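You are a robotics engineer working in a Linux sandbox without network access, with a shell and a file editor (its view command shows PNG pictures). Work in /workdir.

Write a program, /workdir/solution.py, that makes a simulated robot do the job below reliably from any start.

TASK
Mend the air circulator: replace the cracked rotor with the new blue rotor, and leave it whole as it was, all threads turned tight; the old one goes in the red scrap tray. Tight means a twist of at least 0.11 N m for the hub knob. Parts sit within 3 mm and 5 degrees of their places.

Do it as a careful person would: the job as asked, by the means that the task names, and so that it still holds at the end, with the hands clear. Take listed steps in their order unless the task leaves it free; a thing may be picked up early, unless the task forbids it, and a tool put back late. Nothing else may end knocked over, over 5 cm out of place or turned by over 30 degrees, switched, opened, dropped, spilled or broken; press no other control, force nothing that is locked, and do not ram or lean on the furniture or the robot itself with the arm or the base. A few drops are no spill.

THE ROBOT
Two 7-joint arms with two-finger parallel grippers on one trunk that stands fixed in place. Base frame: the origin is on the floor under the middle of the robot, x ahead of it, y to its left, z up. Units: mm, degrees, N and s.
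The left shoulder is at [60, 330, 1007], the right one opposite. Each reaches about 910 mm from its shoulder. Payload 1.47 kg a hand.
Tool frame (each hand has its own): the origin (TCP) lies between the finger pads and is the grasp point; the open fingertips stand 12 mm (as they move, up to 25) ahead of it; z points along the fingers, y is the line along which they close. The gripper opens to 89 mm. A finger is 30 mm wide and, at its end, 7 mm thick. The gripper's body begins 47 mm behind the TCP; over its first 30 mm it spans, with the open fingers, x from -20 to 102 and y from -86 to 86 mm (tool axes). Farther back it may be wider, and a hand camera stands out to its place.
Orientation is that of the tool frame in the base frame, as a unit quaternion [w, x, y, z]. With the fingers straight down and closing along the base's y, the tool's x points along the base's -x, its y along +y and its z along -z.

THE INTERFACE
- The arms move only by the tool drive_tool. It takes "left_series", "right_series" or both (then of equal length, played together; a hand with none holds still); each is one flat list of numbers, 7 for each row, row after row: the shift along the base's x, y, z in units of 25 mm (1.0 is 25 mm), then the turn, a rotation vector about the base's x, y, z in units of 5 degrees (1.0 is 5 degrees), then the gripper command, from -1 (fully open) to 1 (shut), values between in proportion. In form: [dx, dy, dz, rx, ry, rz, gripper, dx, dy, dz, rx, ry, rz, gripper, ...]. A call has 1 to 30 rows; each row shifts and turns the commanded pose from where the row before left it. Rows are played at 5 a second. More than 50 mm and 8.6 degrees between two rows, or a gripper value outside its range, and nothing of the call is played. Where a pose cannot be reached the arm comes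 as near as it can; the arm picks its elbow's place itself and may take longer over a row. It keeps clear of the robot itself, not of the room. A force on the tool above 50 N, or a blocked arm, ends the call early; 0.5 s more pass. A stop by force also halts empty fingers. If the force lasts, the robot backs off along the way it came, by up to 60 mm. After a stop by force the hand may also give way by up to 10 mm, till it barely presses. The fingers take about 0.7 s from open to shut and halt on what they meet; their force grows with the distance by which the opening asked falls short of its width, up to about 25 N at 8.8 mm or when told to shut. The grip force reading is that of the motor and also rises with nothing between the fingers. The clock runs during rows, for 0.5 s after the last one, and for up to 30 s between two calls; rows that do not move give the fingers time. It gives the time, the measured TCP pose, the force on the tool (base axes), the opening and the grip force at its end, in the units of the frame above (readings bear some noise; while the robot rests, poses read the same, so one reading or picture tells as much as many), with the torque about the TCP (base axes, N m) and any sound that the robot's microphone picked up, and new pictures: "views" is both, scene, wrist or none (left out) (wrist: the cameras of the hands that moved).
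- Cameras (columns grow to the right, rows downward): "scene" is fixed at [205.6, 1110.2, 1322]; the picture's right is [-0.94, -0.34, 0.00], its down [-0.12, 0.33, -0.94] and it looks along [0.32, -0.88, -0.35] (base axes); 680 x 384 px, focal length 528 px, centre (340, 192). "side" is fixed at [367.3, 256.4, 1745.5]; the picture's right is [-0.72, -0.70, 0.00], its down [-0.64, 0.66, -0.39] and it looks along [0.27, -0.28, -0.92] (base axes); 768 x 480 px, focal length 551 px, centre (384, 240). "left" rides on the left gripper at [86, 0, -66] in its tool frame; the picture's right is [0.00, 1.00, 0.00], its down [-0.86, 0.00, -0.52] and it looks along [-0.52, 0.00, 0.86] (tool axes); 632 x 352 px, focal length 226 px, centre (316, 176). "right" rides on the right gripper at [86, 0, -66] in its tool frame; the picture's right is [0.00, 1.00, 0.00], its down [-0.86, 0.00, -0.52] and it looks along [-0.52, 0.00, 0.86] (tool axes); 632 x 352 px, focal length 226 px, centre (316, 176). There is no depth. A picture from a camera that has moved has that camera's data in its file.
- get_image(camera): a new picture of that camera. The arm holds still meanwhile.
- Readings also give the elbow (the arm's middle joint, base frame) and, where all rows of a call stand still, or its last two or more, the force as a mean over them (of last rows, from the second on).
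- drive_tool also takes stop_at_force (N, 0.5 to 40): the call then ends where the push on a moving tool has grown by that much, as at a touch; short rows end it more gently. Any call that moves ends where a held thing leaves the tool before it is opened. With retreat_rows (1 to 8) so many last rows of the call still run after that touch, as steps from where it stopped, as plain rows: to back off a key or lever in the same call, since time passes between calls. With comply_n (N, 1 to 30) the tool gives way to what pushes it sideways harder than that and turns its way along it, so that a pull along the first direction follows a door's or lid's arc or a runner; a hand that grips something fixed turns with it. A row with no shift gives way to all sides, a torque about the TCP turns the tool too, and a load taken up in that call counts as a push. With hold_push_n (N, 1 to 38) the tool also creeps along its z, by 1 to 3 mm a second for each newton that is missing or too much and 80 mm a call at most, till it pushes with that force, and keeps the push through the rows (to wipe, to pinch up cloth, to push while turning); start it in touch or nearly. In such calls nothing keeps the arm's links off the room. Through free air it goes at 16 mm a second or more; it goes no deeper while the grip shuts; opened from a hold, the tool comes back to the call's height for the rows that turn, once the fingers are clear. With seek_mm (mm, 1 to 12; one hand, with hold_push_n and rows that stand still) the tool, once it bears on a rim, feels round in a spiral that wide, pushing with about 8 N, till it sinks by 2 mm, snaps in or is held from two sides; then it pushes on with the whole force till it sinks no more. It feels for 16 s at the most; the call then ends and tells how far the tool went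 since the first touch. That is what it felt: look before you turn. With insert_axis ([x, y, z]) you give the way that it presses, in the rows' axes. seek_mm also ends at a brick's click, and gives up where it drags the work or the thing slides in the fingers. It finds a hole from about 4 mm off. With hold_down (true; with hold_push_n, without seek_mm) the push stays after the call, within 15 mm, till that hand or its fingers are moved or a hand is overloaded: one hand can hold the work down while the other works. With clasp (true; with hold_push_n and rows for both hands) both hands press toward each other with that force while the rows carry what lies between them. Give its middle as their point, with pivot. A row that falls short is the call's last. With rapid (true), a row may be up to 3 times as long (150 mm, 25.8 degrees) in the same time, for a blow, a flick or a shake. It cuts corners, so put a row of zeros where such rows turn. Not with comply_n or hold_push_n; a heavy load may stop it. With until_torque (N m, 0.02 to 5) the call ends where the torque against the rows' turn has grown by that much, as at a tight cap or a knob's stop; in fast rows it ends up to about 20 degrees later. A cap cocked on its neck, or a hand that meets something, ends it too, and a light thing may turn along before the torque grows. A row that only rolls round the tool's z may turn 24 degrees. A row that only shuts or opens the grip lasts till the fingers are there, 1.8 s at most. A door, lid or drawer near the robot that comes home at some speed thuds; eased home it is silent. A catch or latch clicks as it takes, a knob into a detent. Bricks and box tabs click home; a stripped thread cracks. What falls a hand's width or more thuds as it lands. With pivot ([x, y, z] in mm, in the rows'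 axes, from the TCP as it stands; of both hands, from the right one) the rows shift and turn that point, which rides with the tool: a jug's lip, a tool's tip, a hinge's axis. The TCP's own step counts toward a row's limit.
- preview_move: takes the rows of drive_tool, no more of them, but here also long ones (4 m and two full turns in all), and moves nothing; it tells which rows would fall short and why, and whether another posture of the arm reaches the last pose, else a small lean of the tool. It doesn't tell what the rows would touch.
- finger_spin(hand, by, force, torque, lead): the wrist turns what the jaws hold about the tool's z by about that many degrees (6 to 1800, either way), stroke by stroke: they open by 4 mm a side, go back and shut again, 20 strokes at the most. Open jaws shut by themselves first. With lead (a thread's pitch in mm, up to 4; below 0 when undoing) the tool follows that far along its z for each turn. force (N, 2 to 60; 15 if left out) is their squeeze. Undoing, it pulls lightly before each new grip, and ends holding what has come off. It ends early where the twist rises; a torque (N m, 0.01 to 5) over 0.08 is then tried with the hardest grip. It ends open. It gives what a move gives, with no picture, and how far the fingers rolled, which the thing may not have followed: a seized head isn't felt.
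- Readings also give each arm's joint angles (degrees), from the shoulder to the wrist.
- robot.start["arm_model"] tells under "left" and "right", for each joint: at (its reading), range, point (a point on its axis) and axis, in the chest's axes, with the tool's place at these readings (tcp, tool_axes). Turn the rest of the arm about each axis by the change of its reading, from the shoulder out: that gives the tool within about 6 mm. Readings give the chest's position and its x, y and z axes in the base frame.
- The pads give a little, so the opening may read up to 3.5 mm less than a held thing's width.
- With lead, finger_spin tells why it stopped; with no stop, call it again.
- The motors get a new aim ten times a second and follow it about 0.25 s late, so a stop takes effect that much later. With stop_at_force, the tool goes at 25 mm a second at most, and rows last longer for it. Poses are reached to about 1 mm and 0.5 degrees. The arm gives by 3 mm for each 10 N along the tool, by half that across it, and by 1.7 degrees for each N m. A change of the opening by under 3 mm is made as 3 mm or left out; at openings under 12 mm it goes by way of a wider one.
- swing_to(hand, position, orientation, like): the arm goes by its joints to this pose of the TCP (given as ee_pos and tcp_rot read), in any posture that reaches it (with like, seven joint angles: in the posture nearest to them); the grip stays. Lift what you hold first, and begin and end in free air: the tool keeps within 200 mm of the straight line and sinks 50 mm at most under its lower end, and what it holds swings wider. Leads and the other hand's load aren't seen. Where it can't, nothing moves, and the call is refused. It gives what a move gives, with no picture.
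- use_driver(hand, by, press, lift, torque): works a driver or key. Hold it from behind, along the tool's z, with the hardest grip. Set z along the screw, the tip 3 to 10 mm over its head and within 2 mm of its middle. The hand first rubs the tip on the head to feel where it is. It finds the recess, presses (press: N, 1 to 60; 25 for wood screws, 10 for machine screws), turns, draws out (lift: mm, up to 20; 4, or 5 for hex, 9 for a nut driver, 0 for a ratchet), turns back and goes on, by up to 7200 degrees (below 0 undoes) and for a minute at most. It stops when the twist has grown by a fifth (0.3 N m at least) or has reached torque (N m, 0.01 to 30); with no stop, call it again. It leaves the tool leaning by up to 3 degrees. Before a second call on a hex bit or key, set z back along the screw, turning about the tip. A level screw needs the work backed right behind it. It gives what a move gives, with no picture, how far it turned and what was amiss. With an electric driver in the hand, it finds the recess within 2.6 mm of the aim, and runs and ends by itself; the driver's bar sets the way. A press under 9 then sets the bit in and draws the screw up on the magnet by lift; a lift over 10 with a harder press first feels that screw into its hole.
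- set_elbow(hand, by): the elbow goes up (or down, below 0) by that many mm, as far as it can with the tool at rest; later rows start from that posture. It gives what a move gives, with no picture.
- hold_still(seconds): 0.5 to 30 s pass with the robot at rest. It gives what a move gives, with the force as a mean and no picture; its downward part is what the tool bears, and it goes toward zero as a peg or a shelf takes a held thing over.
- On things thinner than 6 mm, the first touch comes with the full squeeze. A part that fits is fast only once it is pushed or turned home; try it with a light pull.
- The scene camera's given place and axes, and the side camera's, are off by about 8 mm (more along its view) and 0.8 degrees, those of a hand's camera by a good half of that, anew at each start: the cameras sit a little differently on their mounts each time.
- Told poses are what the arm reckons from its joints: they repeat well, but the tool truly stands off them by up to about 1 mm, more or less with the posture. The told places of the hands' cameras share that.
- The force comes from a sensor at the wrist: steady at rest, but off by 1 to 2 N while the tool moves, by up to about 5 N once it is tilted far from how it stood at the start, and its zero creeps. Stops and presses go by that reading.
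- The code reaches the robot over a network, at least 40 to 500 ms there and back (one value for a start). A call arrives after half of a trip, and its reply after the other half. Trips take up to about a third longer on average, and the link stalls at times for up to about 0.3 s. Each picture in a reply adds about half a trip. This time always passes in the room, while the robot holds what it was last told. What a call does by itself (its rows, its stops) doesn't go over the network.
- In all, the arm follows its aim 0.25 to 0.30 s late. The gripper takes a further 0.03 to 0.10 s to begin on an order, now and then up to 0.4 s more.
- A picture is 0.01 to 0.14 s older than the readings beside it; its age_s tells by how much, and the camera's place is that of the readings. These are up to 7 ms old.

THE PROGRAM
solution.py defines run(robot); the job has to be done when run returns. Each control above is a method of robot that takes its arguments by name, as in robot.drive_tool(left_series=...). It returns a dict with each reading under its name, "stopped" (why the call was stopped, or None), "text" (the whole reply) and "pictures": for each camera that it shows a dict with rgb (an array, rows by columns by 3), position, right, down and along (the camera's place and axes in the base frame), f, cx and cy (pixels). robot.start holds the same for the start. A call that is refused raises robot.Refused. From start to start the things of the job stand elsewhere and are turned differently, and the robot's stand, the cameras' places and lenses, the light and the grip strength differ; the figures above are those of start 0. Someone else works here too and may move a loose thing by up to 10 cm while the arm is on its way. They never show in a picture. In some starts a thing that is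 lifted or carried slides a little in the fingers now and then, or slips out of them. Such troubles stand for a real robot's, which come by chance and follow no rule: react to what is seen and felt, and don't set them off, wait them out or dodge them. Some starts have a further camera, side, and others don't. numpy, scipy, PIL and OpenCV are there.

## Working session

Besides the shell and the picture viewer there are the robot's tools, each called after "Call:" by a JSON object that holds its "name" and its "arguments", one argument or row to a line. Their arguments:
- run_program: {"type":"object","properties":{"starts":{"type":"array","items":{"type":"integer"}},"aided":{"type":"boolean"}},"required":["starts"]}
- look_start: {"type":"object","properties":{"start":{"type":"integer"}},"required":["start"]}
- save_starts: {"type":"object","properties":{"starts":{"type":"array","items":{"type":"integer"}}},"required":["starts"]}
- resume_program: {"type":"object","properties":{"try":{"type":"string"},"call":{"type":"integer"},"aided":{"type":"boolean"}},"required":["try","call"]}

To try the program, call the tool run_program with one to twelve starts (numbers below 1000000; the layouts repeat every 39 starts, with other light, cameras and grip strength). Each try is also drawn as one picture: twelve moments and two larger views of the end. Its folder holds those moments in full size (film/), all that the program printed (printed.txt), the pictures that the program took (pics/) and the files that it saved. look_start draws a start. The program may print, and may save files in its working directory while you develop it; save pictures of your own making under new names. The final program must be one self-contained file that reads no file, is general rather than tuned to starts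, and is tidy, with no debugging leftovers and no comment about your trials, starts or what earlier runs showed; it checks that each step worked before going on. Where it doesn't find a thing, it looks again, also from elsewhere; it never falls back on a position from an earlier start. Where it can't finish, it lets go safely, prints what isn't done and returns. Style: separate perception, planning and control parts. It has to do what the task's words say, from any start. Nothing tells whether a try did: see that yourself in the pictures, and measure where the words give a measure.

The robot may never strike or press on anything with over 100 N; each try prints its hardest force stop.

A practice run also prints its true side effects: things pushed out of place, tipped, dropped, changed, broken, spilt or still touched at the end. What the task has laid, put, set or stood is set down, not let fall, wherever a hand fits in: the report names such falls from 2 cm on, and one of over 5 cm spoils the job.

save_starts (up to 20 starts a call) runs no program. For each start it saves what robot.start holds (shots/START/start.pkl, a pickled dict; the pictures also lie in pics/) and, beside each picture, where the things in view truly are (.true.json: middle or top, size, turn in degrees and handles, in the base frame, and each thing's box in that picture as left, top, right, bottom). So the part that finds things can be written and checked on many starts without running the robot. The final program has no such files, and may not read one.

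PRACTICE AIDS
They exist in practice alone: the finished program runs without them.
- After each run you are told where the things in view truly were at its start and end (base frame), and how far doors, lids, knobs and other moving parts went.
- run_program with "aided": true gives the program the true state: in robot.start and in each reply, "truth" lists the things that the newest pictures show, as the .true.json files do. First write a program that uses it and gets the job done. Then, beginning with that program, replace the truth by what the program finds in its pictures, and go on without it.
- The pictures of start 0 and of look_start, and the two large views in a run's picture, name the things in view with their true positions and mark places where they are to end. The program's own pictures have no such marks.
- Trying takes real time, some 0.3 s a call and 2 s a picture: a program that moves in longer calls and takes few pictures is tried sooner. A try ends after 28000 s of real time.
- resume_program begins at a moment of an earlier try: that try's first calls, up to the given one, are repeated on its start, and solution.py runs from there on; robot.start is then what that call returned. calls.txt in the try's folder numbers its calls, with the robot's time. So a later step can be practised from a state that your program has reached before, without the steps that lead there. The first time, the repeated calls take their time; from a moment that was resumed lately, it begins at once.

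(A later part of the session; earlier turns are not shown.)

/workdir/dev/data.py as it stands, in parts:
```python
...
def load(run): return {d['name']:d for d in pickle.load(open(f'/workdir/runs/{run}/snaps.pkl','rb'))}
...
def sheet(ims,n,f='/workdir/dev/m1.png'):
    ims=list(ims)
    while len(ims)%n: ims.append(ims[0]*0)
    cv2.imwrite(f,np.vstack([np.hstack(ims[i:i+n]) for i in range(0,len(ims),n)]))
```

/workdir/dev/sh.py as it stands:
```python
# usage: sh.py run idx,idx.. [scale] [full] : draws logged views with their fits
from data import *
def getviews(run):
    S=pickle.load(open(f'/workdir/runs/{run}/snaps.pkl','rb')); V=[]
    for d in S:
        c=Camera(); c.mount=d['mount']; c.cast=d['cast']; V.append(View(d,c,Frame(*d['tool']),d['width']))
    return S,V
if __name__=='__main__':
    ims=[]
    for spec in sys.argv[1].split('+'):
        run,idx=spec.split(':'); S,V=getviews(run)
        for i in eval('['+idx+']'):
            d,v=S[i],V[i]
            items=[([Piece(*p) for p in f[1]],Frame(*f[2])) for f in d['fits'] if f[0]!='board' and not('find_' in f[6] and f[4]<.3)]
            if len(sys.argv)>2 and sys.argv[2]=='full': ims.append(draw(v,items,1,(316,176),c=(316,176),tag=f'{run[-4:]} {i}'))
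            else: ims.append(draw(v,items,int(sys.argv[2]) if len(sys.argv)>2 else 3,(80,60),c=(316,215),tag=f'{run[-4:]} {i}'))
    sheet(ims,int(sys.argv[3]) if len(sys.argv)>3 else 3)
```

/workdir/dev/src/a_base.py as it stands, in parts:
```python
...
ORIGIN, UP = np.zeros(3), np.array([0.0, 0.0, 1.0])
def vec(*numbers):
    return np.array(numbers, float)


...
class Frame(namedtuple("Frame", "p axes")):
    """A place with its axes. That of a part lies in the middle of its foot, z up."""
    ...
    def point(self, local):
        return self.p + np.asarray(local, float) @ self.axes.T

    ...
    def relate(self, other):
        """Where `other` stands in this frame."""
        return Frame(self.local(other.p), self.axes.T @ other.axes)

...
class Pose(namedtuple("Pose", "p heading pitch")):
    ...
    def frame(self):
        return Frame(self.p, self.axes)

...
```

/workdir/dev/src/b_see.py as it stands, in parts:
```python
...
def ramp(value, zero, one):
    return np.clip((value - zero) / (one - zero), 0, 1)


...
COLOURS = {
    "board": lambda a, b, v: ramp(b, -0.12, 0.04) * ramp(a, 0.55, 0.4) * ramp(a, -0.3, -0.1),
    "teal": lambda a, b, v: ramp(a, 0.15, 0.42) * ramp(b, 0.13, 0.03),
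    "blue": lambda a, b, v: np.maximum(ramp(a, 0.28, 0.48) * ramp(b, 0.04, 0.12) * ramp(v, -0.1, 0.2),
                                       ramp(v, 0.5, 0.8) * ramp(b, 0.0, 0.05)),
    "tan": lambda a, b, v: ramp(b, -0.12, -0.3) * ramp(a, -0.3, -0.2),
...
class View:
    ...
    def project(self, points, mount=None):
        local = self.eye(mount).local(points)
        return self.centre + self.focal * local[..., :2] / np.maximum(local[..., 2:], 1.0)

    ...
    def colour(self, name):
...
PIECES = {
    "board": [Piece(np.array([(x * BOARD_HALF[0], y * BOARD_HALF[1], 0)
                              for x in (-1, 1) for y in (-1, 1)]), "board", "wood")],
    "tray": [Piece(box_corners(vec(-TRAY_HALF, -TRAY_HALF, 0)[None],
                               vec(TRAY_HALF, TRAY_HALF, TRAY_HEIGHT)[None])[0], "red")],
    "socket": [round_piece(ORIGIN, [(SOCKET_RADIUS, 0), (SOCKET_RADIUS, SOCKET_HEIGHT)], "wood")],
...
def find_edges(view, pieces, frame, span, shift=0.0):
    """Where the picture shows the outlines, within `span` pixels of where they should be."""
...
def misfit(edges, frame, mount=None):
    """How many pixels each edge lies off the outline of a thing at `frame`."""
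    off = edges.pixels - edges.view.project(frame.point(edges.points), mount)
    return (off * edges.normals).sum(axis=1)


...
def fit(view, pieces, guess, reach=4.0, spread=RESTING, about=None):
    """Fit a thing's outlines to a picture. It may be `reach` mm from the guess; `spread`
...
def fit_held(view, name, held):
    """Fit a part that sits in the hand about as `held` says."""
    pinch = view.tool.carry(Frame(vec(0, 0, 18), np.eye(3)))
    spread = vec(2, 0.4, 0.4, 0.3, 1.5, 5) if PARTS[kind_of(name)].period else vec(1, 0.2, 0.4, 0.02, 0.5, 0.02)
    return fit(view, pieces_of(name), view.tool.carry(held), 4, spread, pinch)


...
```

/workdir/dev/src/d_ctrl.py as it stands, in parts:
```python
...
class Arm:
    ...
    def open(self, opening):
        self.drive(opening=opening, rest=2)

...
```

Call:
{"name": "run_program", "arguments": {
  "starts": [45,46,47,63],
  "aided": true
}}

```text
start 45: the program ran to its end; ended at 915 s after 279 calls; force stops 0; side effects: none; picture: runs/027_start45/film.png
truly, at the start (base frame, mm): circulator motor middle [494.0, -146.0, 807.0], turned -43.0 degrees; new blue rotor middle [414.0, 114.0, 757.0], turned -90.0 degrees; wire guard middle [494.0, -146.0, 878.0], turned -43.0 degrees; hub knob middle [484.0, -156.0, 873.0], turned -43.0 degrees; guard peg middle [555.0, -80.0, 858.0], turned -43.0 degrees; guard peg middle [383.0, -133.0, 858.0], turned -43.0 degrees; guard peg middle [515.0, -255.0, 858.0], turned -43.0 degrees; cracked rotor middle [484.0, -156.0, 847.0], turned -43.0 degrees; scrap top [565.0, 278.0, 746.0], turned -90.0 degrees; blue job board middle [497.0, -58.0, 743.0], turned -90.0 degrees; red scrap tray middle [565.0, 278.0, 758.0], turned -90.0 degrees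; circulator leaflet middle [782.0, -60.0, 863.0], turned -86.0 degrees
truly, at the end (base frame, mm): circulator motor middle [494.0, -146.0, 807.0], turned -43.0 degrees; new blue rotor middle [485.0, -156.0, 847.0], turned -132.0 degrees; wire guard middle [494.0, -146.0, 878.0], turned -43.0 degrees; hub knob middle [485.0, -156.0, 873.0], turned -41.0 degrees; guard peg middle [555.0, -79.0, 858.0], turned -30.0 degrees; guard peg middle [383.0, -133.0, 858.0], turned -42.0 degrees; guard peg middle [516.0, -255.0, 858.0], turned -43.0 degrees; cracked rotor middle [565.0, 278.0, 761.0], turned 3.0 degrees; scrap top [565.0, 278.0, 746.0], turned -90.0 degrees
unscrew the knob: the knob is not where it was
screw the knob tight: the fingers have not got the knob
The circulator is mended.

start 46: the program ran to its end; ended at 487 s after 140 calls; force stops 0; side effects: wf knob is still touched; picture: runs/027_start46/film.png
truly, at the start (base frame, mm): circulator motor middle [370.0, -202.0, 807.0], turned -133.0 degrees; new blue rotor middle [266.0, 163.0, 757.0], turned 1.0 degrees; wire guard middle [370.0, -202.0, 878.0], turned -133.0 degrees; hub knob middle [360.0, -193.0, 873.0], turned -133.0 degrees; guard peg middle [436.0, -264.0, 858.0], turned -133.0 degrees; guard peg middle [383.0, -91.0, 858.0], turned -133.0 degrees; guard peg middle [260.0, -223.0, 858.0], turned -133.0 degrees; cracked rotor middle [360.0, -193.0, 847.0], turned -133.0 degrees; scrap top [454.0, 298.0, 746.0], turned -90.0 degrees; circulator leaflet middle [672.0, -130.0, 863.0], turned -87.0 degrees; blue job board middle [381.0, -36.0, 743.0], turned -90.0 degrees
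truly, at the end (base frame, mm): circulator motor middle [370.0, -203.0, 807.0], turned -134.0 degrees; new blue rotor middle [266.0, 163.0, 757.0], turned 1.0 degrees; wire guard middle [463.0, 29.0, 770.0], turned -133.0 degrees; hub knob middle [301.0, -454.0, 1187.0], turned -103.0 degrees; guard peg middle [244.0, -186.0, 760.0], turned 39.0 degrees; guard peg middle [244.0, -285.0, 760.0], turned 96.0 degrees; guard peg middle [494.0, -249.0, 751.0], turned 2.0 degrees; cracked rotor middle [360.0, -193.0, 847.0], turned -133.0 degrees; scrap top [454.0, 298.0, 746.0], turned -90.0 degrees; red scrap tray middle [454.0, 298.0, 758.0], turned -90.0 degrees
take out the pegs: the circulator is not where it was
unscrew the knob: drive_tool was refused: row 1 steps farther than a row can; nothing moved
unscrew the knob: drive_tool was refused: row 1 steps farther than a row can; nothing moved
unscrew the knob: drive_tool was refused: row 1 steps farther than a row can; nothing moved
unscrew the knob: drive_tool was refused: row 1 steps farther than a row can; nothing moved
unscrew the knob: drive_tool was refused: row 1 steps farther than a row can; nothing moved
unscrew the knob: drive_tool was refused: row 1 steps farther than a row can; nothing moved
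unscrew the knob: drive_tool was refused: row 1 steps farther than a row can; nothing moved
unscrew the knob: drive_tool was refused: row 1 steps farther than a row can; nothing moved
clear the hands: drive_tool was refused: row 1 steps farther than a row can; nothing moved
clear the hands: drive_tool was refused: row 1 steps farther than a row can; nothing moved
clear the hands: drive_tool was refused: row 1 steps farther than a row can; nothing moved
clear the hands: drive_tool was refused: row 1 steps farther than a row can; nothing moved
Not done: unscrew the knob; take off the old rotor; fit the new rotor; screw the knob tight; fit the guard; press the pegs home; put the old rotor in the scrap tray

start 47: the program ran to its end; ended at 785 s after 290 calls; force stops 0; side effects: none; picture: runs/027_start47/film.png
truly, at the start (base frame, mm): circulator motor middle [705.0, -54.0, 807.0], turned -111.0 degrees; new blue rotor middle [618.0, 162.0, 757.0], turned -90.0 degrees; wire guard middle [705.0, -54.0, 878.0], turned -111.0 degrees; hub knob middle [692.0, -49.0, 873.0], turned -111.0 degrees; guard peg middle [790.0, -87.0, 858.0], turned -111.0 degrees; guard peg middle [676.0, 54.0, 858.0], turned -111.0 degrees; guard peg middle [612.0, -115.0, 858.0], turned -111.0 degrees; cracked rotor middle [692.0, -49.0, 847.0], turned -111.0 degrees; scrap top [770.0, 325.0, 746.0], turned -90.0 degrees
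truly, at the end (base frame, mm): circulator motor middle [706.0, -54.0, 807.0], turned -111.0 degrees; new blue rotor middle [618.0, 162.0, 757.0], turned -90.0 degrees; wire guard middle [708.0, -52.0, 882.0], turned -110.0 degrees; hub knob middle [693.0, -49.0, 873.0], turned -111.0 degrees; guard peg middle [565.0, -159.0, 760.0], turned 9.0 degrees; guard peg middle [565.0, -259.0, 760.0], turned 74.0 degrees; guard peg middle [565.0, -209.0, 760.0], turned -129.0 degrees; cracked rotor middle [693.0, -49.0, 847.0], turned -111.0 degrees; scrap top [770.0, 325.0, 746.0], turned -90.0 degrees
take off the guard: the right hand lost what it held
take off the guard: the guard is nowhere to be seen
take off the guard: the guard is nowhere to be seen
take off the guard: the guard is nowhere to be seen
take off the guard: the guard is nowhere to be seen
take off the guard: the guard is nowhere to be seen
take off the guard: the guard is nowhere to be seen
take off the guard: the guard is nowhere to be seen
Not done: take off the guard; unscrew the knob; take off the old rotor; fit the new rotor; screw the knob tight; fit the guard; press the pegs home; put the old rotor in the scrap tray

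start 63: the program ran to its end; ended at 426 s after 138 calls; force stops 0; side effects: wf knob is still touched; picture: runs/027_start63/film.png
truly, at the start (base frame, mm): circulator motor middle [598.0, -121.0, 807.0], turned -128.0 degrees; new blue rotor middle [504.0, 247.0, 757.0], turned -103.0 degrees; wire guard middle [598.0, -121.0, 878.0], turned -128.0 degrees; hub knob middle [587.0, -112.0, 873.0], turned -128.0 degrees; guard peg middle [669.0, -176.0, 858.0], turned -128.0 degrees; guard peg middle [601.0, -9.0, 858.0], turned -128.0 degrees; guard peg middle [490.0, -151.0, 858.0], turned -128.0 degrees; cracked rotor middle [587.0, -112.0, 847.0], turned -128.0 degrees; scrap top [704.0, 327.0, 746.0], turned -90.0 degrees; blue job board middle [631.0, -8.0, 743.0], turned -90.0 degrees
truly, at the end (base frame, mm): circulator motor middle [597.0, -122.0, 807.0], turned -129.0 degrees; new blue rotor middle [504.0, 247.0, 757.0], turned -103.0 degrees; wire guard middle [655.0, -350.0, 770.0], turned -128.0 degrees; hub knob middle [577.0, -109.0, 1023.0], turned -79.0 degrees; guard peg middle [603.0, 59.0, 751.0], turned 76.0 degrees; guard peg middle [494.0, -257.0, 760.0], turned 156.0 degrees; guard peg middle [494.0, -206.0, 760.0], turned 126.0 degrees; cracked rotor middle [587.0, -113.0, 847.0], turned -128.0 degrees; scrap top [704.0, 327.0, 746.0], turned -90.0 degrees; blue job board middle [631.0, -8.0, 743.0], turned -90.0 degrees; circulator leaflet middle [950.0, -6.0, 863.0], turned -100.0 degrees
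take out the pegs: the circulator is not where it was
take out the pegs: the circulator is not where it was
take out the pegs: the circulator is not where it was
unscrew the knob: drive_tool was refused: row 1 steps farther than a row can; nothing moved
unscrew the knob: drive_tool was refused: row 1 steps farther than a row can; nothing moved
unscrew the knob: drive_tool was refused: row 1 steps farther than a row can; nothing moved
unscrew the knob: drive_tool was refused: row 1 steps farther than a row can; nothing moved
unscrew the knob: drive_tool was refused: row 1 steps farther than a row can; nothing moved
unscrew the knob: drive_tool was refused: row 1 steps farther than a row can; nothing moved
unscrew the knob: drive_tool was refused: row 1 steps farther than a row can; nothing moved
unscrew the knob: drive_tool was refused: row 1 steps farther than a row can; nothing moved
clear the hands: drive_tool was refused: row 1 steps farther than a row can; nothing moved
clear the hands: drive_tool was refused: row 1 steps farther than a row can; nothing moved
clear the hands: drive_tool was refused: row 1 steps farther than a row can; nothing moved
clear the hands: drive_tool was refused: row 1 steps farther than a row can; nothing moved
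Not done: unscrew the knob; take off the old rotor; fit the new rotor; screw the knob tight; fit the guard; press the pegs home; put the old rotor in the scrap tray
```

```bash
cd /workdir/runs; grep -n -B14 -A3 '!!!!!' 027_start45/log.txt | cut -c1-230; echo; grep -n -B8 -m2 '!!!!!' 027_start46/log.txt | cut -c1-230
```

```text
126- 273.1 r spin<spin_knob<spin_off_knob<unscrew_knob {'by': -1800, 'force': 25, 'lead': -1.5} [485.5, -156.8, 894.8] [175.0, -0.0] F [0.0, 0.0, 0.0] w 42.0 ['fingers rolled: -881.0', 'strokes: 7']
127- 335.8 r spin<spin_knob<spin_off_knob<unscrew_knob {'by': -1800, 'force': 25, 'lead': -1.5} [485.2, -157.1, 897.7] [175.0, -0.0] F [0.0, 0.0, 0.0] w 42.0 ['fingers rolled: -720.0', 'strokes: 5']
128- 394.4 r spin<spin_knob<spin_off_knob<unscrew_knob {'by': -1800, 'force': 25, 'lead': -1.5} [484.5, -156.9, 905.1] [175.0, -0.0] F [1.0, 0.0, 0.0] w 28.1 ['fingers rolled: -720.0', 'strokes: 5', 'stopped: it has come off its t
129- 396.2 r drive<lift<spin_off_knob<unscrew_knob {'stop_at_force': 16} [485.1, -156.9, 928.8] [175.0, 0.0] F [1.0, 0.0, -0.0] w 28.1 
130- 398.3 r drive<back_out<travel<arrive  [484.8, -156.7, 958.9] [175.0, 0.0] F [0.0, 0.0, 0.0] w 28.1 
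131- 404.4 r drive<move<travel<arrive  [614.8, -249.5, 826.5] [0.0, 0.0] F [1.0, 0.0, 0.0] w 28.1 
132- 404.4 LOOK 18 see_held<set_down<set_aside
133- 404.4    fit knob fit_held<see_held 0.29/11 moved [-0.1, 0.2, -0.1] 0.0 err [0.3, -1.2, 0.6] tilt 0.3/1
134- 406.1 r drive<move<hover<set_down  [614.3, -248.8, 796.4] [0.0, 0.0] F [1.0, 0.0, 0.0] w 28.1 
135- 408.4 r drive<lower<set_down<set_aside {'stop_at_force': 3.0} [615.1, -248.8, 772.4] [0.0, 0.0] F [1.0, 0.0, 1.0] w 28.1 ['stopped in row 8 (right hand): TOUCH']
136- 409.7 r drive<open<let_go<set_down  [615.1, -248.8, 772.4] [0.0, 0.0] F [0.0, 0.0, 0.0] w 44.0 
137- 411.1 r drive<move<let_go<set_down  [614.3, -248.9, 798.4] [0.0, 0.0] F [1.0, 0.0, 0.0] w 44.0 
138- 411.1 LOOK 19 set_down<set_aside<unscrew_knob
139- 411.1    fit knob see<set_down 0.28/17 moved [0.0, 0.7, 0.2] 1.9 err [-0.1, -0.0, 0.1] tilt 0.0/0
140: 411.1 !!!!! the knob is not where it was
141- 413.7 r drive<back_out<recover<attempt  [613.5, -249.0, 923.2] [0.0, 0.0] F [1.0, 0.0, 0.0] w 44.0 
142- 415.6 r drive<move<travel<lookouts  [552.0, -257.9, 962.5] [8.0, 28.0] F [2.0, 1.0, -1.0] w 88.8 
143- 415.6 LOOK 20 lookouts<search<attempt
--
200- 510.7 r drive<open<let_go<fit_rotor  [485.8, -157.1, 876.7] [3.0, -0.0] F [0.0, 1.0, 1.0] w 58.0 
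201- 512.0 r drive<move<let_go<fit_rotor  [485.9, -156.6, 902.8] [3.0, -0.0] F [1.0, 0.0, 0.0] w 58.0 
202- 512.0 LOOK 31 fit_rotor<st<attempt
203- 512.0    fit motor see<fit_rotor 0.62/206 moved [-0.2, -0.2, 0.1] 0.1 err [0.0, -0.1, 0.0] yaw -0.1 tilt 0.0/0
204- 512.0    fit new rotor see<fit_rotor 0.59/276 moved [0.3, -0.0, -0.5] 0.1 err [-1.1, -0.5, -0.6] yaw -0.3 tilt 0.0/0
205- 512.0 ===== screw the knob tight
206- 533.4 r drive<back_out<travel<grasp  [485.5, -157.9, 956.2] [3.0, -0.0] F [1.0, 0.0, 1.0] w 58.0 
207- 536.8 r drive<move<travel<grasp  [557.9, -321.2, 828.1] [60.0, 20.0] F [1.0, 1.0, 1.0] w 44.0 
208- 538.7 r drive<grasp<take<take_for {'stop_at_force': 8} [558.9, -321.2, 798.6] [60.0, 20.0] F [1.0, 1.0, 1.0] w 44.0 
209- 538.7 LOOK 32 grasp<take<take_for
210- 538.7    fit knob see<grasp 0.38/21 moved [-1.5, -1.0, -0.0] 0.0 err [-55.9, -71.9, -0.1] tilt 0.0/0
211- 540.4 r drive<move<grasp<take  [557.4, -321.2, 798.4] [60.0, 20.0] F [1.0, 1.0, 1.0] w 44.0 
212- 542.5 r drive<grasp<take<take_for {'stop_at_force': 5} [556.4, -322.0, 774.6] [60.0, 20.0] F [1.0, 1.0, 1.0] w 44.0 
213- 544.0 r drive<shut<grasp<take  [556.6, -322.2, 775.2] [60.0, 20.0] F [1.0, 1.0, 3.0] w 0.0 
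214: 544.0 !!!!! the fingers have not got the knob
215- 545.3 r drive<open<recover<attempt  [557.1, -321.5, 774.1] [60.0, 20.0] F [1.0, 1.0, 1.0] w 30.0 
216- 547.9 r drive<back_out<recover<attempt  [557.0, -322.0, 922.8] [60.0, 20.0] F [1.0, 1.0, 1.0] w 30.0 
217- 550.6 r drive<move<travel<lookouts  [496.5, -321.0, 961.3] [1.0, 28.0] F [1.0, 2.0, -0.0] w 88.8 

78- 159.6 r drive<open<let_go<stand_in_socket  [237.3, -179.0, 785.4] [135.0, -43.0] F [0.0, 0.0, 0.0] w 30.4 
79- 161.0 r drive<move<let_go<stand_in_socket  [237.5, -179.4, 809.1] [135.0, -43.0] F [0.0, 0.0, 0.0] w 30.4 
80- 162.4 r drive<move<let_go<stand_in_socket  [237.5, -178.5, 811.0] [135.0, -43.0] F [-0.0, 0.0, 0.0] w 30.4 
81- 165.5 r drive<back_out<travel<grasp  [218.3, -159.6, 965.3] [135.0, -43.0] F [-0.0, 0.0, -0.0] w 30.4 
82- 170.2 r drive<move<travel<grasp  [261.8, -221.8, 936.2] [17.0, -17.0] F [0.0, 0.0, 0.0] w 30.4 
83- 172.5 r drive<grasp<take<take_peg {'stop_at_force': 8} [261.5, -221.4, 905.8] [17.0, -17.0] F [-0.0, 0.0, 1.0] w 30.4 
84- 172.5 LOOK 17 grasp<take<take_peg
85- 172.5    fit fan see<grasp 0.31/43 moved [2.2, -0.9, -0.7] 0.7 err [-0.9, 0.9, -0.9] yaw 1.0 tilt 0.0/0
86: 172.5 !!!!! the circulator is not where it was
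--
139- 254.9 r drive<grasp<grip_knob<unscrew_knob {'stop_at_force': 5} [358.2, -192.5, 891.5] [30.0, -0.0] F [-0.0, 0.0, 0.0] w 43.9 
140- 256.5 r drive<shut<grasp<grip_knob  [358.5, -193.6, 891.7] [30.0, -0.0] F [1.0, -2.0, 1.0] w 27.2 
141- 333.9 r spin<spin_knob<spin_off_knob<unscrew_knob {'by': -1800, 'force': 25, 'lead': -1.5} [359.4, -192.8, 895.2] [230.0, 0.0] F [-0.0, 0.0, 0.0] w 41.2 ['fingers rolled: -921.0', 'strokes: 7']
142- 409.0 r spin<spin_knob<spin_off_knob<unscrew_knob {'by': -1800, 'force': 25, 'lead': -1.5} [359.5, -192.8, 898.6] [230.0, -0.0] F [0.0, 0.0, 0.0] w 41.2 ['fingers rolled: -900.0', 'strokes: 6']
143- 440.6 r spin<spin_knob<spin_off_knob<unscrew_knob {'by': -1800, 'force': 25, 'lead': -1.5} [358.9, -192.8, 905.4] [230.0, -0.0] F [-0.0, 0.0, -0.0] w 26.8 ['fingers rolled: -360.0', 'strokes: 3', 'stopped: it has come off its
144- 442.4 r drive<lift<spin_off_knob<unscrew_knob {'stop_at_force': 16} [358.8, -192.4, 929.9] [230.0, -0.0] F [-0.0, 0.0, -0.0] w 26.8 
145- 446.0 r drive<back_out<travel<arrive  [359.0, -193.2, 959.6] [230.0, -0.0] F [-0.0, 0.0, -0.0] w 26.8 
146- 448.3 r drive<move<travel<arrive  [389.4, -174.5, 951.3] [266.0, -0.0] F [-0.0, 0.0, 0.0] w 26.8 ['right hand out of reach, approached as far as the arm can: row 6 (row 6: joint 2, 7 at its end (1 is at the sh']
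147: 448.3 !!!!! drive_tool was refused: row 1 steps farther than a row can; nothing moved
```

```bash
cd /workdir/runs; grep -n -B12 -A3 -m1 '!!!!!' 027_start47/log.txt | cut -c1-230; echo;  grep -n -B4 -m4 '!!!!!' 027_start63/log.txt | cut -c1-230
```

```text
89- 153.1 r drive<open<let_go<stand_in_socket  [565.4, -208.4, 787.2] [15.0, -0.0] F [0.0, 0.0, 0.0] w 30.8 
90- 154.5 r drive<move<let_go<stand_in_socket  [565.2, -208.1, 813.1] [15.0, -0.0] F [0.0, 0.0, -0.0] w 30.8 
91- 154.5 ===== take off the guard
92- 162.5 r drive<back_out<travel<grasp  [565.1, -208.0, 968.0] [15.0, -0.0] F [-0.0, 0.0, -0.0] w 30.8 
93- 164.9 r drive<move<travel<grasp  [691.8, -48.6, 992.2] [39.0, 14.0] F [-0.0, 0.0, -0.0] w 61.6 
94- 167.9 r drive<grasp<take<take_for {'stop_at_force': 8} [691.8, -48.5, 938.1] [39.0, 14.0] F [-0.0, -0.0, 0.0] w 61.6 
95- 167.9 LOOK 14 grasp<take<take_for
96- 167.9    fit fan see<grasp 0.69/263 moved [-0.1, 0.3, -0.2] 0.0 err [-0.2, 1.1, -0.2] yaw -0.2 tilt 0.0/0
97- 169.8 r drive<move<grasp<take  [691.8, -48.4, 938.1] [39.0, 14.0] F [-0.0, 0.0, 0.0] w 61.6 
98- 171.6 r drive<grasp<take<take_for {'stop_at_force': 5} [691.7, -48.1, 919.9] [39.0, 14.0] F [-0.0, 0.0, -0.0] w 61.6 
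99- 173.5 r drive<shut<grasp<take  [692.2, -48.4, 920.3] [39.0, 14.0] F [-1.0, -1.0, 0.0] w 45.6 
100- 176.3 r drive<lift<take<take_for {'stop_at_force': 16} [691.9, -48.5, 963.3] [39.0, 14.0] F [0.0, -1.0, -0.0] w 10.4 ['stopped in row 9 (right hand): the held thing left the tool']
101: 176.3 !!!!! the right hand lost what it held
102- 177.7 r drive<open<recover<attempt  [691.6, -48.1, 963.1] [39.0, 14.0] F [-0.0, -0.0, -0.0] w 30.0 
103- 178.9 r drive<back_out<recover<attempt  [691.9, -48.5, 992.2] [39.0, 14.0] F [-0.0, -0.0, -0.0] w 30.0 
104- 181.1 r drive<move<travel<lookouts  [638.8, -71.1, 902.9] [24.0, 28.0] F [-0.0, -0.0, 0.0] w 88.7 

28-  50.7 r drive<move<travel<grasp  [494.0, -150.2, 935.0] [16.0, -17.0] F [0.0, 0.0, 0.0] w 30.8 
29-  52.7 r drive<grasp<take<take_peg {'stop_at_force': 8} [493.8, -150.1, 905.2] [16.0, -17.0] F [0.0, 0.0, 0.0] w 30.8 
30-  52.7 LOOK 8 grasp<take<take_peg
31-  52.7    fit fan see<grasp 0.29/42 moved [-0.1, -1.0, -0.3] 0.2 err [-1.4, -0.5, -1.8] yaw 0.2 tilt 0.0/0
32:  52.7 !!!!! the circulator is not where it was
--
39-  64.0 r drive<move<travel<grasp  [494.0, -150.0, 935.5] [16.0, -17.0] F [-0.0, -0.0, -0.0] w 31.2 
40-  66.0 r drive<grasp<take<take_peg {'stop_at_force': 8} [494.0, -150.0, 905.0] [16.0, -17.0] F [0.0, 0.0, 0.0] w 31.2 
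41-  66.0 LOOK 10 grasp<take<take_peg
42-  66.0    fit fan see<grasp 0.31/45 moved [-0.5, -0.5, -0.5] 0.2 err [-1.7, -0.3, -2.0] yaw 0.1 tilt 0.0/0
43:  66.0 !!!!! the circulator is not where it was
--
50-  77.2 r drive<move<travel<grasp  [494.3, -150.3, 934.5] [16.0, -17.0] F [-0.0, -0.0, -0.0] w 30.8 
51-  79.1 r drive<grasp<take<take_peg {'stop_at_force': 8} [494.3, -150.4, 904.9] [16.0, -17.0] F [0.0, 0.0, 0.0] w 30.8 
52-  79.1 LOOK 12 grasp<take<take_peg
53-  79.1    fit fan see<grasp 0.26/38 moved [-0.5, -1.0, -0.6] 0.3 err [-1.6, -0.5, -2.0] yaw 0.2 tilt 0.0/0
54:  79.1 !!!!! the circulator is not where it was
--
151- 406.6 r drive<lift<spin_off_knob<unscrew_knob {'stop_at_force': 16} [586.2, -112.4, 929.0] [214.0, 0.0] F [0.0, -0.0, 0.0] w 27.2 
152- 408.1 r drive<back_out<travel<arrive  [586.4, -112.5, 959.0] [214.0, 0.0] F [0.0, -0.0, -0.0] w 27.2 
153- 409.6 r drive<move<travel<arrive  [580.0, -100.0, 955.5] [239.0, 0.0] F [0.0, 0.0, 0.0] w 27.2 ['right hand out of reach, approached as far as the arm can: row 4 (row 4: joint 7 at its end (1 is at the shoul']
154- 410.4 r drive<move<travel<arrive  [579.7, -100.5, 953.7] [240.0, 0.0] F [0.0, -0.0, -0.0] w 27.2 ['right hand out of reach, approached as far as the arm can: row 1 (row 1: joint 7 at its end (1 is at the shoul']
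155: 410.4 !!!!! drive_tool was refused: row 1 steps farther than a row can; nothing moved
```

```bash
cd /workdir/dev; export OMP_NUM_THREADS=1; python sh.py 027_start45:18,19,32+027_start63:8,10+027_start46:17 3 3; cp m1.png m2.png;  python sh.py 027_start45:20,32+027_start63:8+027_start47:15 full 2; python - <<'E'
import pickle
s=pickle.load(open('/workdir/shots/0/start.pkl','rb'))
for j in s['arm_model']['right']['joints'] if isinstance(s['arm_model']['right'],dict) and 'joints' in s['arm_model']['right'] else [s['arm_model']['right']]: print(j)
print([k for k in s])
E
```

```text
{'at': [71.43, -48.63, -38.87, 125.72, -28.23, 95.1, -139.45], 'range': [[-175.0, 175.0], [-116.0, 118.0], [-175.0, 175.0], [-3.0, 181.0], [-175.0, 175.0], [-95.0, 178.0], [-175.0, 175.0]], 'point': [[60.0, -330.0, 0.0], [60.0, -330.0, 0.0], [-10.0, -538.4, 193.6], [29.8, -523.3, 224.3], [307.9, -332.8, 322.7], [307.9, -332.8, 322.7], [365.5, -283.3, 225.6]], 'axis': [[0.0, 0.0, 1.0], [-0.9479, 0.3185, 0.0], [-0.239, -0.7114, 0.6609], [-0.6059, 0.6411, 0.471], [0.7556, 0.6491, 0.0885], [-0.6516, 0.7586, -0.0003], [-0.0001, -0.0004, -1.0]], 'slides': [False, False, False, False, False, False, False], 'tcp': [365.5, -283.3, 75.8], 'tool_axes': [[-1.0, -0.0019, 0.0001], [-0.0019, 1.0, -0.0004], [-0.0001, -0.0004, -1.0]]}
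['stopped', 'text', 'time', 'left_ee_pos', 'left_tcp_rot', 'left_contact_force', 'left_moment', 'left_width', 'left_finger_force', 'left_joint angles', 'left_elbow', 'right_ee_pos', 'right_tcp_rot', 'right_contact_force', 'right_moment', 'right_width', 'right_finger_force', 'right_joint angles', 'right_elbow', 'chest position', 'chest axes', 'pictures', 'arm_model']
```

View /workdir/dev/m2.png

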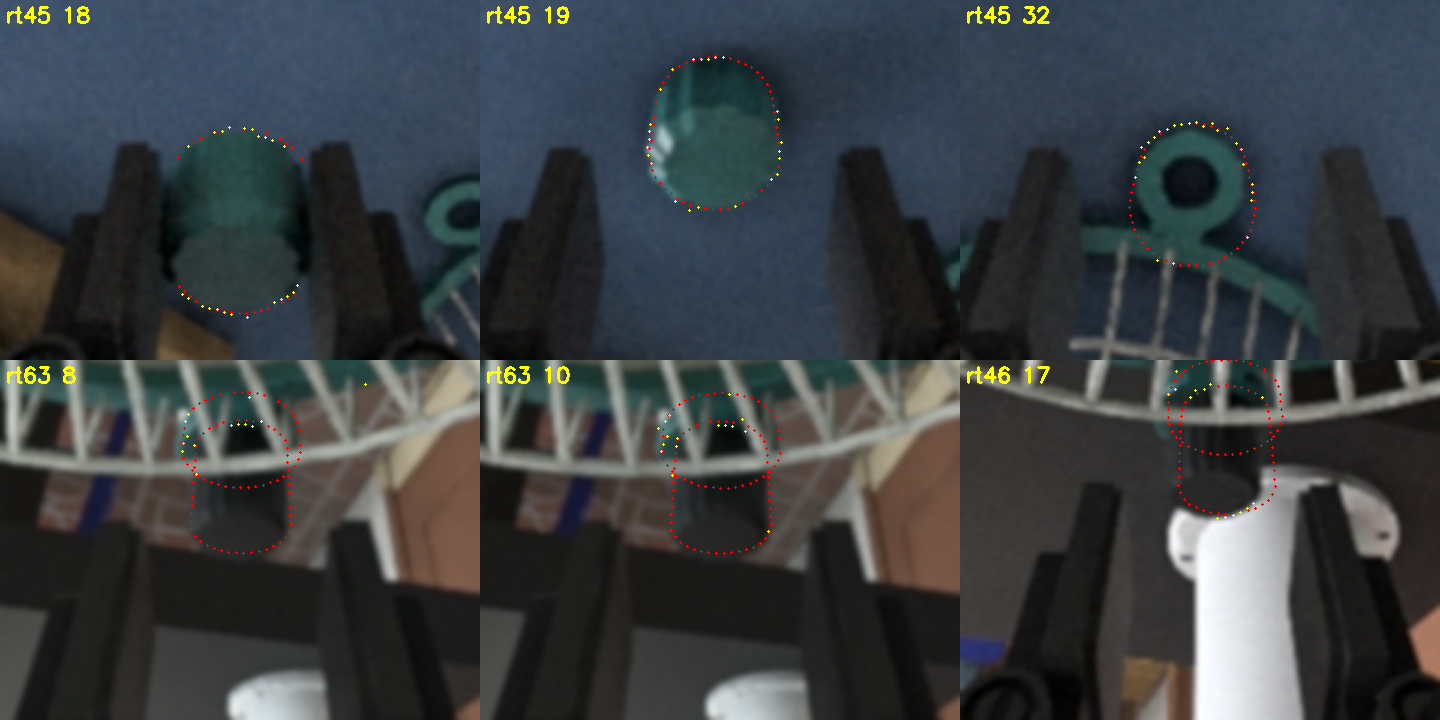

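View /workdir/dev/m1.png

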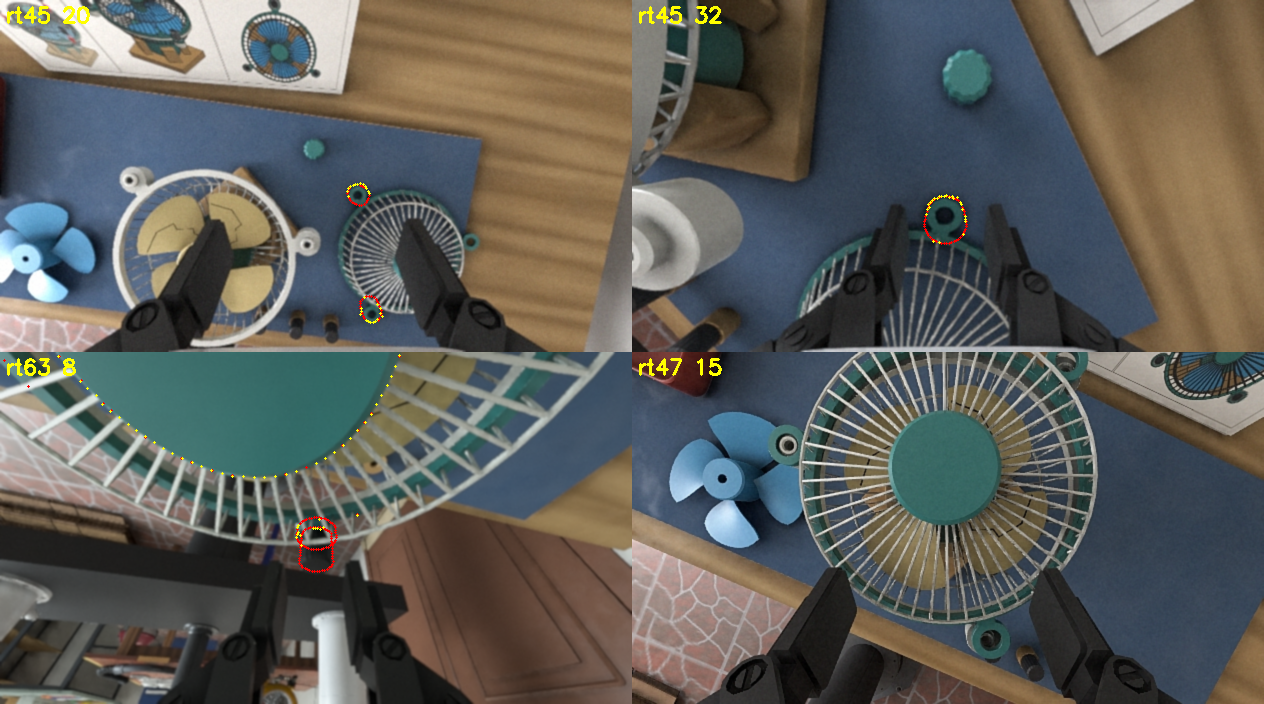

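```bash
cd /workdir/dev; export OMP_NUM_THREADS=1; cat > t15.py <<'E'
from sh import *
S,V=getviews('027_start45')
ims=[]
for i in (18,19,20):
    v=V[i]; c=v.project(Frame(*S[19]['fits'][0][2]).point(11*UP)) if i!=18 else vec(316,228)
    x0,y0=(c-[40,40]).astype(int); cr=lambda m:cv2.resize(m[y0:y0+80,x0:x0+80],None,fx=4,fy=4,interpolation=cv2.INTER_NEAREST)
    g=lambda m:np.dstack([np.clip(cr(m)*255,0,255).astype(np.uint8)]*3)
    v.colour('teal'); a,b,val=v.maps['logs']
    ims+=[cr(np.clip(v.rgb[...,::-1]*2,0,255).astype(np.uint8)),g(v.colour('teal')),g(v.colour('shiny teal')),g((a-b)*1.5+.3)]
    print(v.camera.cast,[ (a[y0+40,x0+k].round(2),b[y0+40,x0+k].round(2)) for k in range(10,30,2)])
sheet(ims,4)
v=V[19]; fr=Frame(*S[19]['fits'][0][2]); e=find_edges(v,PIECES['knob'],fr,1.5); print(e.tried,len(e.points),misfit(e,fr))
E
python t15.py
```

```text
[0.03 0.08] [(np.float32(0.01), np.float32(-0.14)), (np.float32(0.09), np.float32(-0.12)), (np.float32(0.36), np.float32(-0.23)), (np.float32(0.25), np.float32(-0.16)), (np.float32(0.46), np.float32(-0.19)), (np.float32(0.41), np.float32(-0.16)), (np.float32(0.43), np.float32(-0.13)), (np.float32(0.59), np.float32(-0.11)), (np.float32(0.62), np.float32(-0.12)), (np.float32(0.59), np.float32(-0.13))]
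[0.03 0.08] [(np.float32(0.21), np.float32(0.16)), (np.float32(0.22), np.float32(0.14)), (np.float32(0.18), np.float32(0.18)), (np.float32(0.23), np.float32(0.17)), (np.float32(0.35), np.float32(0.1)), (np.float32(0.3), np.float32(0.0)), (np.float32(0.17), np.float32(-0.04)), (np.float32(0.15), np.float32(-0.06)), (np.float32(0.31), np.float32(-0.08)), (np.float32(0.55), np.float32(-0.11))]
[0.03 0.08] [(np.float32(0.18), np.float32(0.15)), (np.float32(0.21), np.float32(0.15)), (np.float32(0.18), np.float32(0.16)), (np.float32(0.18), np.float32(0.16)), (np.float32(0.19), np.float32(0.17)), (np.float32(0.23), np.float32(0.14)), (np.float32(0.23), np.float32(0.16)), (np.float32(0.22), np.float32(0.18)), (np.float32(0.23), np.float32(0.16)), (np.float32(0.22), np.float32(0.14))]
60 23 [ 0.07  0.75 -0.06  0.04  0.01  1.12 -0.54  0.23  1.    0.68  1.04  0.89 -0.38  0.75  0.31 -0.29 -0.62 -0.29  0.08  1.19  1.11  0.96  0.08]
```

View /workdir/dev/m1.png

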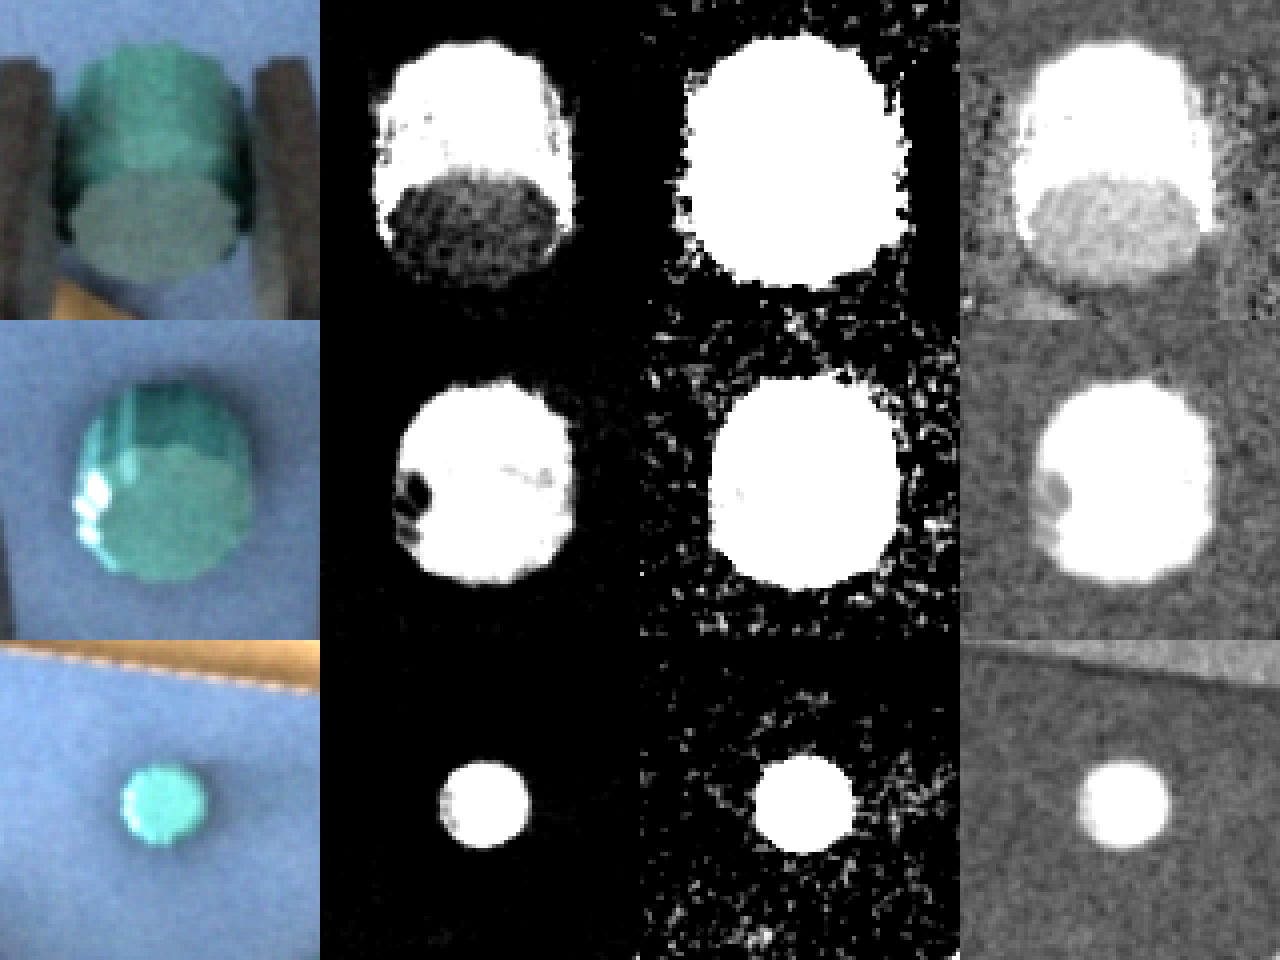

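```bash
cd /workdir/dev; export OMP_NUM_THREADS=1; cat > t15.py <<'E'
from sh import *
import data
runs=[r.split('/')[-2] for r in sorted(glob.glob('/workdir/runs/02[57]_*/snaps.pkl'))]
opts={'old':COLOURS['shiny teal'],'a':lambda a,b,v: ramp(a-b,0.1,0.32)*ramp(a,0.05,0.15),'b':lambda a,b,v: ramp(a-b,0.12,0.42)*ramp(a,0.05,0.15),'teal':COLOURS['teal']}
for r in runs:
    S,V=getviews(r)
    for d,v in zip(S,V):
        for f in d['fits']:
            if f[0]!='knob': continue
            o=f'{r[-7:]} {d["name"][:30]:30s}'
            for n,c in opts.items():
                COLOURS['shiny teal']=c; v.maps.clear()
                g=fit_held(v,'knob',v.tool.relate(Frame(*f[3]))) if 'held' in f[6] else fit(v,PIECES['knob'],Frame(*f[3]),5)
                t=[t for t in d['truth'] if t['name']=='hub knob']
                o+=f' | {g.share:.2f} {(g.frame.point(11*UP)-t[0]["centre"]).round(1) if t else ""}'
            print(o)
E
python t15.py
```

```text
start39 20 grasp<unscrew_knob<st       | 0.66 [0.2 0.8 0.2] | 0.66 [0.1 0.9 0.2] | 0.68 [0.2 0.8 0.1] | 0.74 [0.1 0.8 0.1]
start39 21 see_held<set_down<set_aside | 0.62 [0.5 0.8 1.1] | 0.50 [0.4 0.7 1.2] | 0.42 [0.3 0.7 1.5] | 0.38 [0.4 0.7 1.7]
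start39 22 set_down<set_aside<unscrew_ | 0.51 [ 0.2 -0.3  1.5] | 0.65 [ 0.1 -0.1  1.4] | 0.66 [0.1 0.  1.2] | 0.63 [0.  0.2 1.1]
start39 29 grasp<take<take_for         | 0.45 [-0.1 -0.1  1.2] | 0.64 [-0.1  0.1  1.2] | 0.56 [-0.1  0.4  0.8] | 0.58 [-0.2  0.4  0.9]
start39 30 see_held<line_up<screw_knob | 0.37 [-0.2  0.5 -0.5] | 0.40 [-0.2  0.4 -0.6] | 0.73 [-0.6  0.4 -0.7] | 0.57 [-0.7  0.4 -0.8]
start45 20 grasp<unscrew_knob<st       | 0.62 [ 0.  -0.3 -0.3] | 0.66 [ 0.1 -0.3 -0.4] | 0.67 [-0.  -0.3 -0.3] | 0.54 [-0.  -0.1 -0.4]
start47 20 grasp<unscrew_knob<st       | 0.72 [0.3 0.9 0.4] | 0.69 [0.3 0.9 0.4] | 0.69 [0.3 0.9 0.4] | 0.69 [0.3 1.  0.3]
start47 21 see_held<set_down<set_aside | 0.31 [ 0.8 -0.4  2. ] | 0.40 [ 0.7 -0.4  2.5] | 0.41 [ 0.7 -0.3  2.6] | 0.41 [ 0.8 -0.3  2.7]
start47 22 set_down<set_aside<unscrew_ | 0.67 [-0.1  0.6  1. ] | 0.70 [-0.2  0.9  0.8] | 0.76 [-0.2  0.9  0.8] | 0.75 [0.  1.4 0.5]
start45 17 grasp<grip_knob<unscrew_kno | 0.70 [-0.1 -0.4 -0.2] | 0.69 [-0.4 -0.3 -0.6] | 0.67 [-0.3 -0.3 -0.5] | 0.67 [-0.2 -0.4 -0.4]
start45 18 see_held<set_down<set_aside | 0.29 [ 0.3 -1.2  0.6] | 0.47 [-0.2 -1.2  0.6] | 0.45 [-0.3 -1.3  0.6] | 0.34 [-0.3 -1.3  0.7]
start45 19 set_down<set_aside<unscrew_ | 0.28 [-0.1 -0.   0.1] | 0.65 [-0.1  0.1  0.1] | 0.68 [-0.1  0.1 -0. ] | 0.60 [-0.3  0.  -0.2]
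start45 20 lookouts<search<attempt     | 0.24 [ 1.9 -4.9 -0.1] | 0.68 [-0.3  0.2 -0.1] | 0.72 [-0.3  0.1 -0.1] | 0.68 [-0.4  0.1 -0.1]
start45 20 lookouts<search<attempt     | 0.38 [-218.2 -114.5   -0.1] | 0.41 [-219.  -112.6   -0.2] | 0.45 [-218.8 -113.9   -0.2] | 0.41 [-218.5 -114.1   -0.2]
start45 20 lookouts<search<attempt     | 0.35 [-54.4 -70.8  -0.1] | 0.62 [-57.6 -73.2  -0.1] | 0.50 [-57.6 -73.   -0.1] | 0.54 [-57.6 -72.9  -0.1]
start45 32 grasp<take<take_for         | 0.30 [-56.  -71.9  -0. ] | 0.43 [-55.8 -72.   -0. ] | 0.41 [-57.6 -73.2  -0.2] | 0.39 [-57.5 -73.3  -0.2]
start45 33 lookouts<search<attempt     | 0.54 [-0.4  0.5 -0.1] | 0.64 [-0.4  0.4 -0.1] | 0.68 [-0.5  0.6 -0.1] | 0.75 [-0.5  0.5 -0.2]
start45 33 lookouts<search<attempt     | 0.46 [-226.3 -116.6   -0.2] | 0.50 [-221.3 -116.3   -0.2] | 0.11 [-222.3 -115.4   -0.1] | 0.11 [-222.3 -115.4   -0.1]
start45 33 lookouts<search<attempt     | 0.36 [-53.7 -69.4  -0.1] | 0.64 [-57.  -70.9  -0.2] | 0.44 [-58.1 -71.8  -0.2] | 0.44 [-58.2 -71.9  -0.2]
start45 34 grasp<take<take_for         | 0.42 [-0.5  0.   0.2] | 0.60 [-0.2 -0.5  0.5] | 0.60 [-0.2 -0.5  0.5] | 0.56 [-0.2 -0.6  0.3]
start45 35 see_held<line_up<screw_knob | 0.44 [ 0.2 -0.6 -0.2] | 0.38 [ 0.2 -0.7 -0.2] | 0.62 [-0.  -0.6 -0.3] | 0.53 [-0.1 -0.7 -0.3]
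start46 24 grasp<grip_knob<unscrew_kno | 0.74 [-1.8  0.6 -0.4] | 0.76 [-1.6  0.7 -0.3] | 0.79 [-1.6  0.7 -0.3] | 0.63 [-1.7  0.8 -0.3]
start63 23 grasp<grip_knob<unscrew_kno | 0.65 [-1.7 -0.6 -1.3] | 0.63 [-1.6 -0.4 -1.3] | 0.62 [-1.6 -0.5 -1.3] | 0.52 [-1.6 -0.5 -1.5]
```

```bash
cd /workdir/runs; grep -l "left the tool" */*.txt; for f in $(grep -l "left the tool" 02[0-6]*/*.txt 01*/*.txt); do echo $f; grep -B4 -A2 -m2 "left the tool" $f | cut -c1-260; done | head -50
```

```text
021_start111/printed.txt
027_start47/log.txt
021_start111/printed.txt
  [0, 0, 30] 62.3 [-0. -0. 29.] 0 -105.0 18.9
  [0, 0, 70] 63.9 [ 0. -1. 28.] 0 -105.0 18.9
  [0, -100, 0] 65.6 [-0. -0. 28.] 0 -105.0 18.9
  [0, 0, -100] 67.4 [-0. -0. 28.] 0 -105.0 18.9
    move 69.1 stopped in row 4 (right hand): the held thing left the tool; the commanded pose is now the measured one ['heard: thud']
  [0, 0, 100] 69.1 [-21.  -6. 232.] 90 -57.0 0.0
```

```bash
cd /workdir/runs; grep -B14 -A4 "left the tool" 021_start111/printed.txt | cut -c1-200; grep -n -B3 -A12 "0, *0, *70" ../dev/exp1.py ../dev/exp2.py ../dev/collect.py 021_start111/*.py 2>/dev/null | cut -c1-220 | head -40; ls 021_start111; sed -n 10,40p 021_start111/calls.txt | cut -c1-200
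```

```text
  [0, 0, 120] 38.6 [ 1.  1. 27.] 0 168.0 41.7
  [0, 100, 0] 40.4 [ 1. -0. 29.] 0 168.0 41.7
  [0, -100, 0] 42.2 [ 1.  1. 28.] 0 168.0 41.7
  [0, 0, -130] 44.1 [ 1.  0. 28.] 0 168.0 41.7
    move 46.3 stopped in row 1 (left hand): the force on the tool changed by as much as was asked; the commanded pose now lies on the row's line, as far along as the tool got []
new [564. 149. 757.] 168.0 0
fan [ 706. -209.  847.] -135.0
fan [ 706. -209.  847.] -135.0
  grip 61.0 [-0. -1. 28.] 0 -105.0 18.9
    move 62.3 None ['heard: pop']
  [0, 0, 30] 62.3 [-0. -0. 29.] 0 -105.0 18.9
  [0, 0, 70] 63.9 [ 0. -1. 28.] 0 -105.0 18.9
  [0, -100, 0] 65.6 [-0. -0. 28.] 0 -105.0 18.9
  [0, 0, -100] 67.4 [-0. -0. 28.] 0 -105.0 18.9
    move 69.1 stopped in row 4 (right hand): the held thing left the tool; the commanded pose is now the measured one ['heard: thud']
  [0, 0, 100] 69.1 [-21.  -6. 232.] 90 -57.0 0.0
../dev/exp1.py-22-    p=c+103.7*u(a); R.go(A(p[0],p[1],980),O(a+180),w=31)
../dev/exp1.py-23-    t=tr(R,'cracked rotor') or tr(R,'hub knob'); c=A(*t[0]['centre']); a=t[0]['yaw']+90-120; print('fan',c,a)
../dev/exp1.py-24-    p=c+103.7*u(a); R.go(A(p[0],p[1],980),O(a+180)); R.go(A(p[0],p[1],885.5)); R.grip(0); inh(R,'guard peg','grip')
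../dev/exp1.py:25:    for d in ([0,0,30],[0,0,70],[0,-100,0],[0,0,-100],[0,0,100],[0,100,0]):
../dev/exp1.py-26-        R.go(d=d); inh(R,'guard peg',str(d))
../dev/exp1.py-27-        if R.last['right_width']<10: break
--
021_start111/solution.py-98-    p=c+103.7*u(a); R.go(A(p[0],p[1],980),O(a+180),w=31)
021_start111/solution.py-99-    t=tr(R,'cracked rotor') or tr(R,'hub knob'); c=A(*t[0]['centre']); a=t[0]['yaw']+90-120; print('fan',c,a)
021_start111/solution.py-100-    p=c+103.7*u(a); R.go(A(p[0],p[1],980),O(a+180)); R.go(A(p[0],p[1],885.5)); R.grip(0); inh(R,'guard peg','grip')
021_start111/solution.py:101:    for d in ([0,0,30],[0,0,70],[0,-100,0],[0,0,-100],[0,0,100],[0,100,0]):
021_start111/solution.py-102-        R.go(d=d); inh(R,'guard peg',str(d))
021_start111/solution.py-103-        if R.last['right_width']<10: break
calls.txt
film
film.png
pics
printed.txt
snaps.pkl
solution.py
10 16.2 s get_image
11 17.4 s drive_tool
12 17.5 s get_image
13 19.1 s drive_tool
14 19.2 s get_image
15 20.8 s drive_tool
16 21.0 s get_image
17 22.6 s drive_tool
18 22.8 s get_image
19 24.5 s drive_tool
20 24.7 s get_image
21 26.7 s drive_tool
22 27.9 s drive_tool
23 29.6 s drive_tool
24 29.8 s get_image
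25 31.2 s drive_tool
26 31.4 s get_image
27 32.4 s drive_tool
28 33.7 s drive_tool
29 35.6 s drive_tool
30 35.7 s get_image
31 36.9 s drive_tool
32 37.0 s get_image
33 38.6 s drive_tool
34 38.8 s get_image
35 40.4 s drive_tool
36 40.5 s get_image
37 42.2 s drive_tool
38 42.3 s get_image
39 44.1 s drive_tool
40 44.3 s get_image
```

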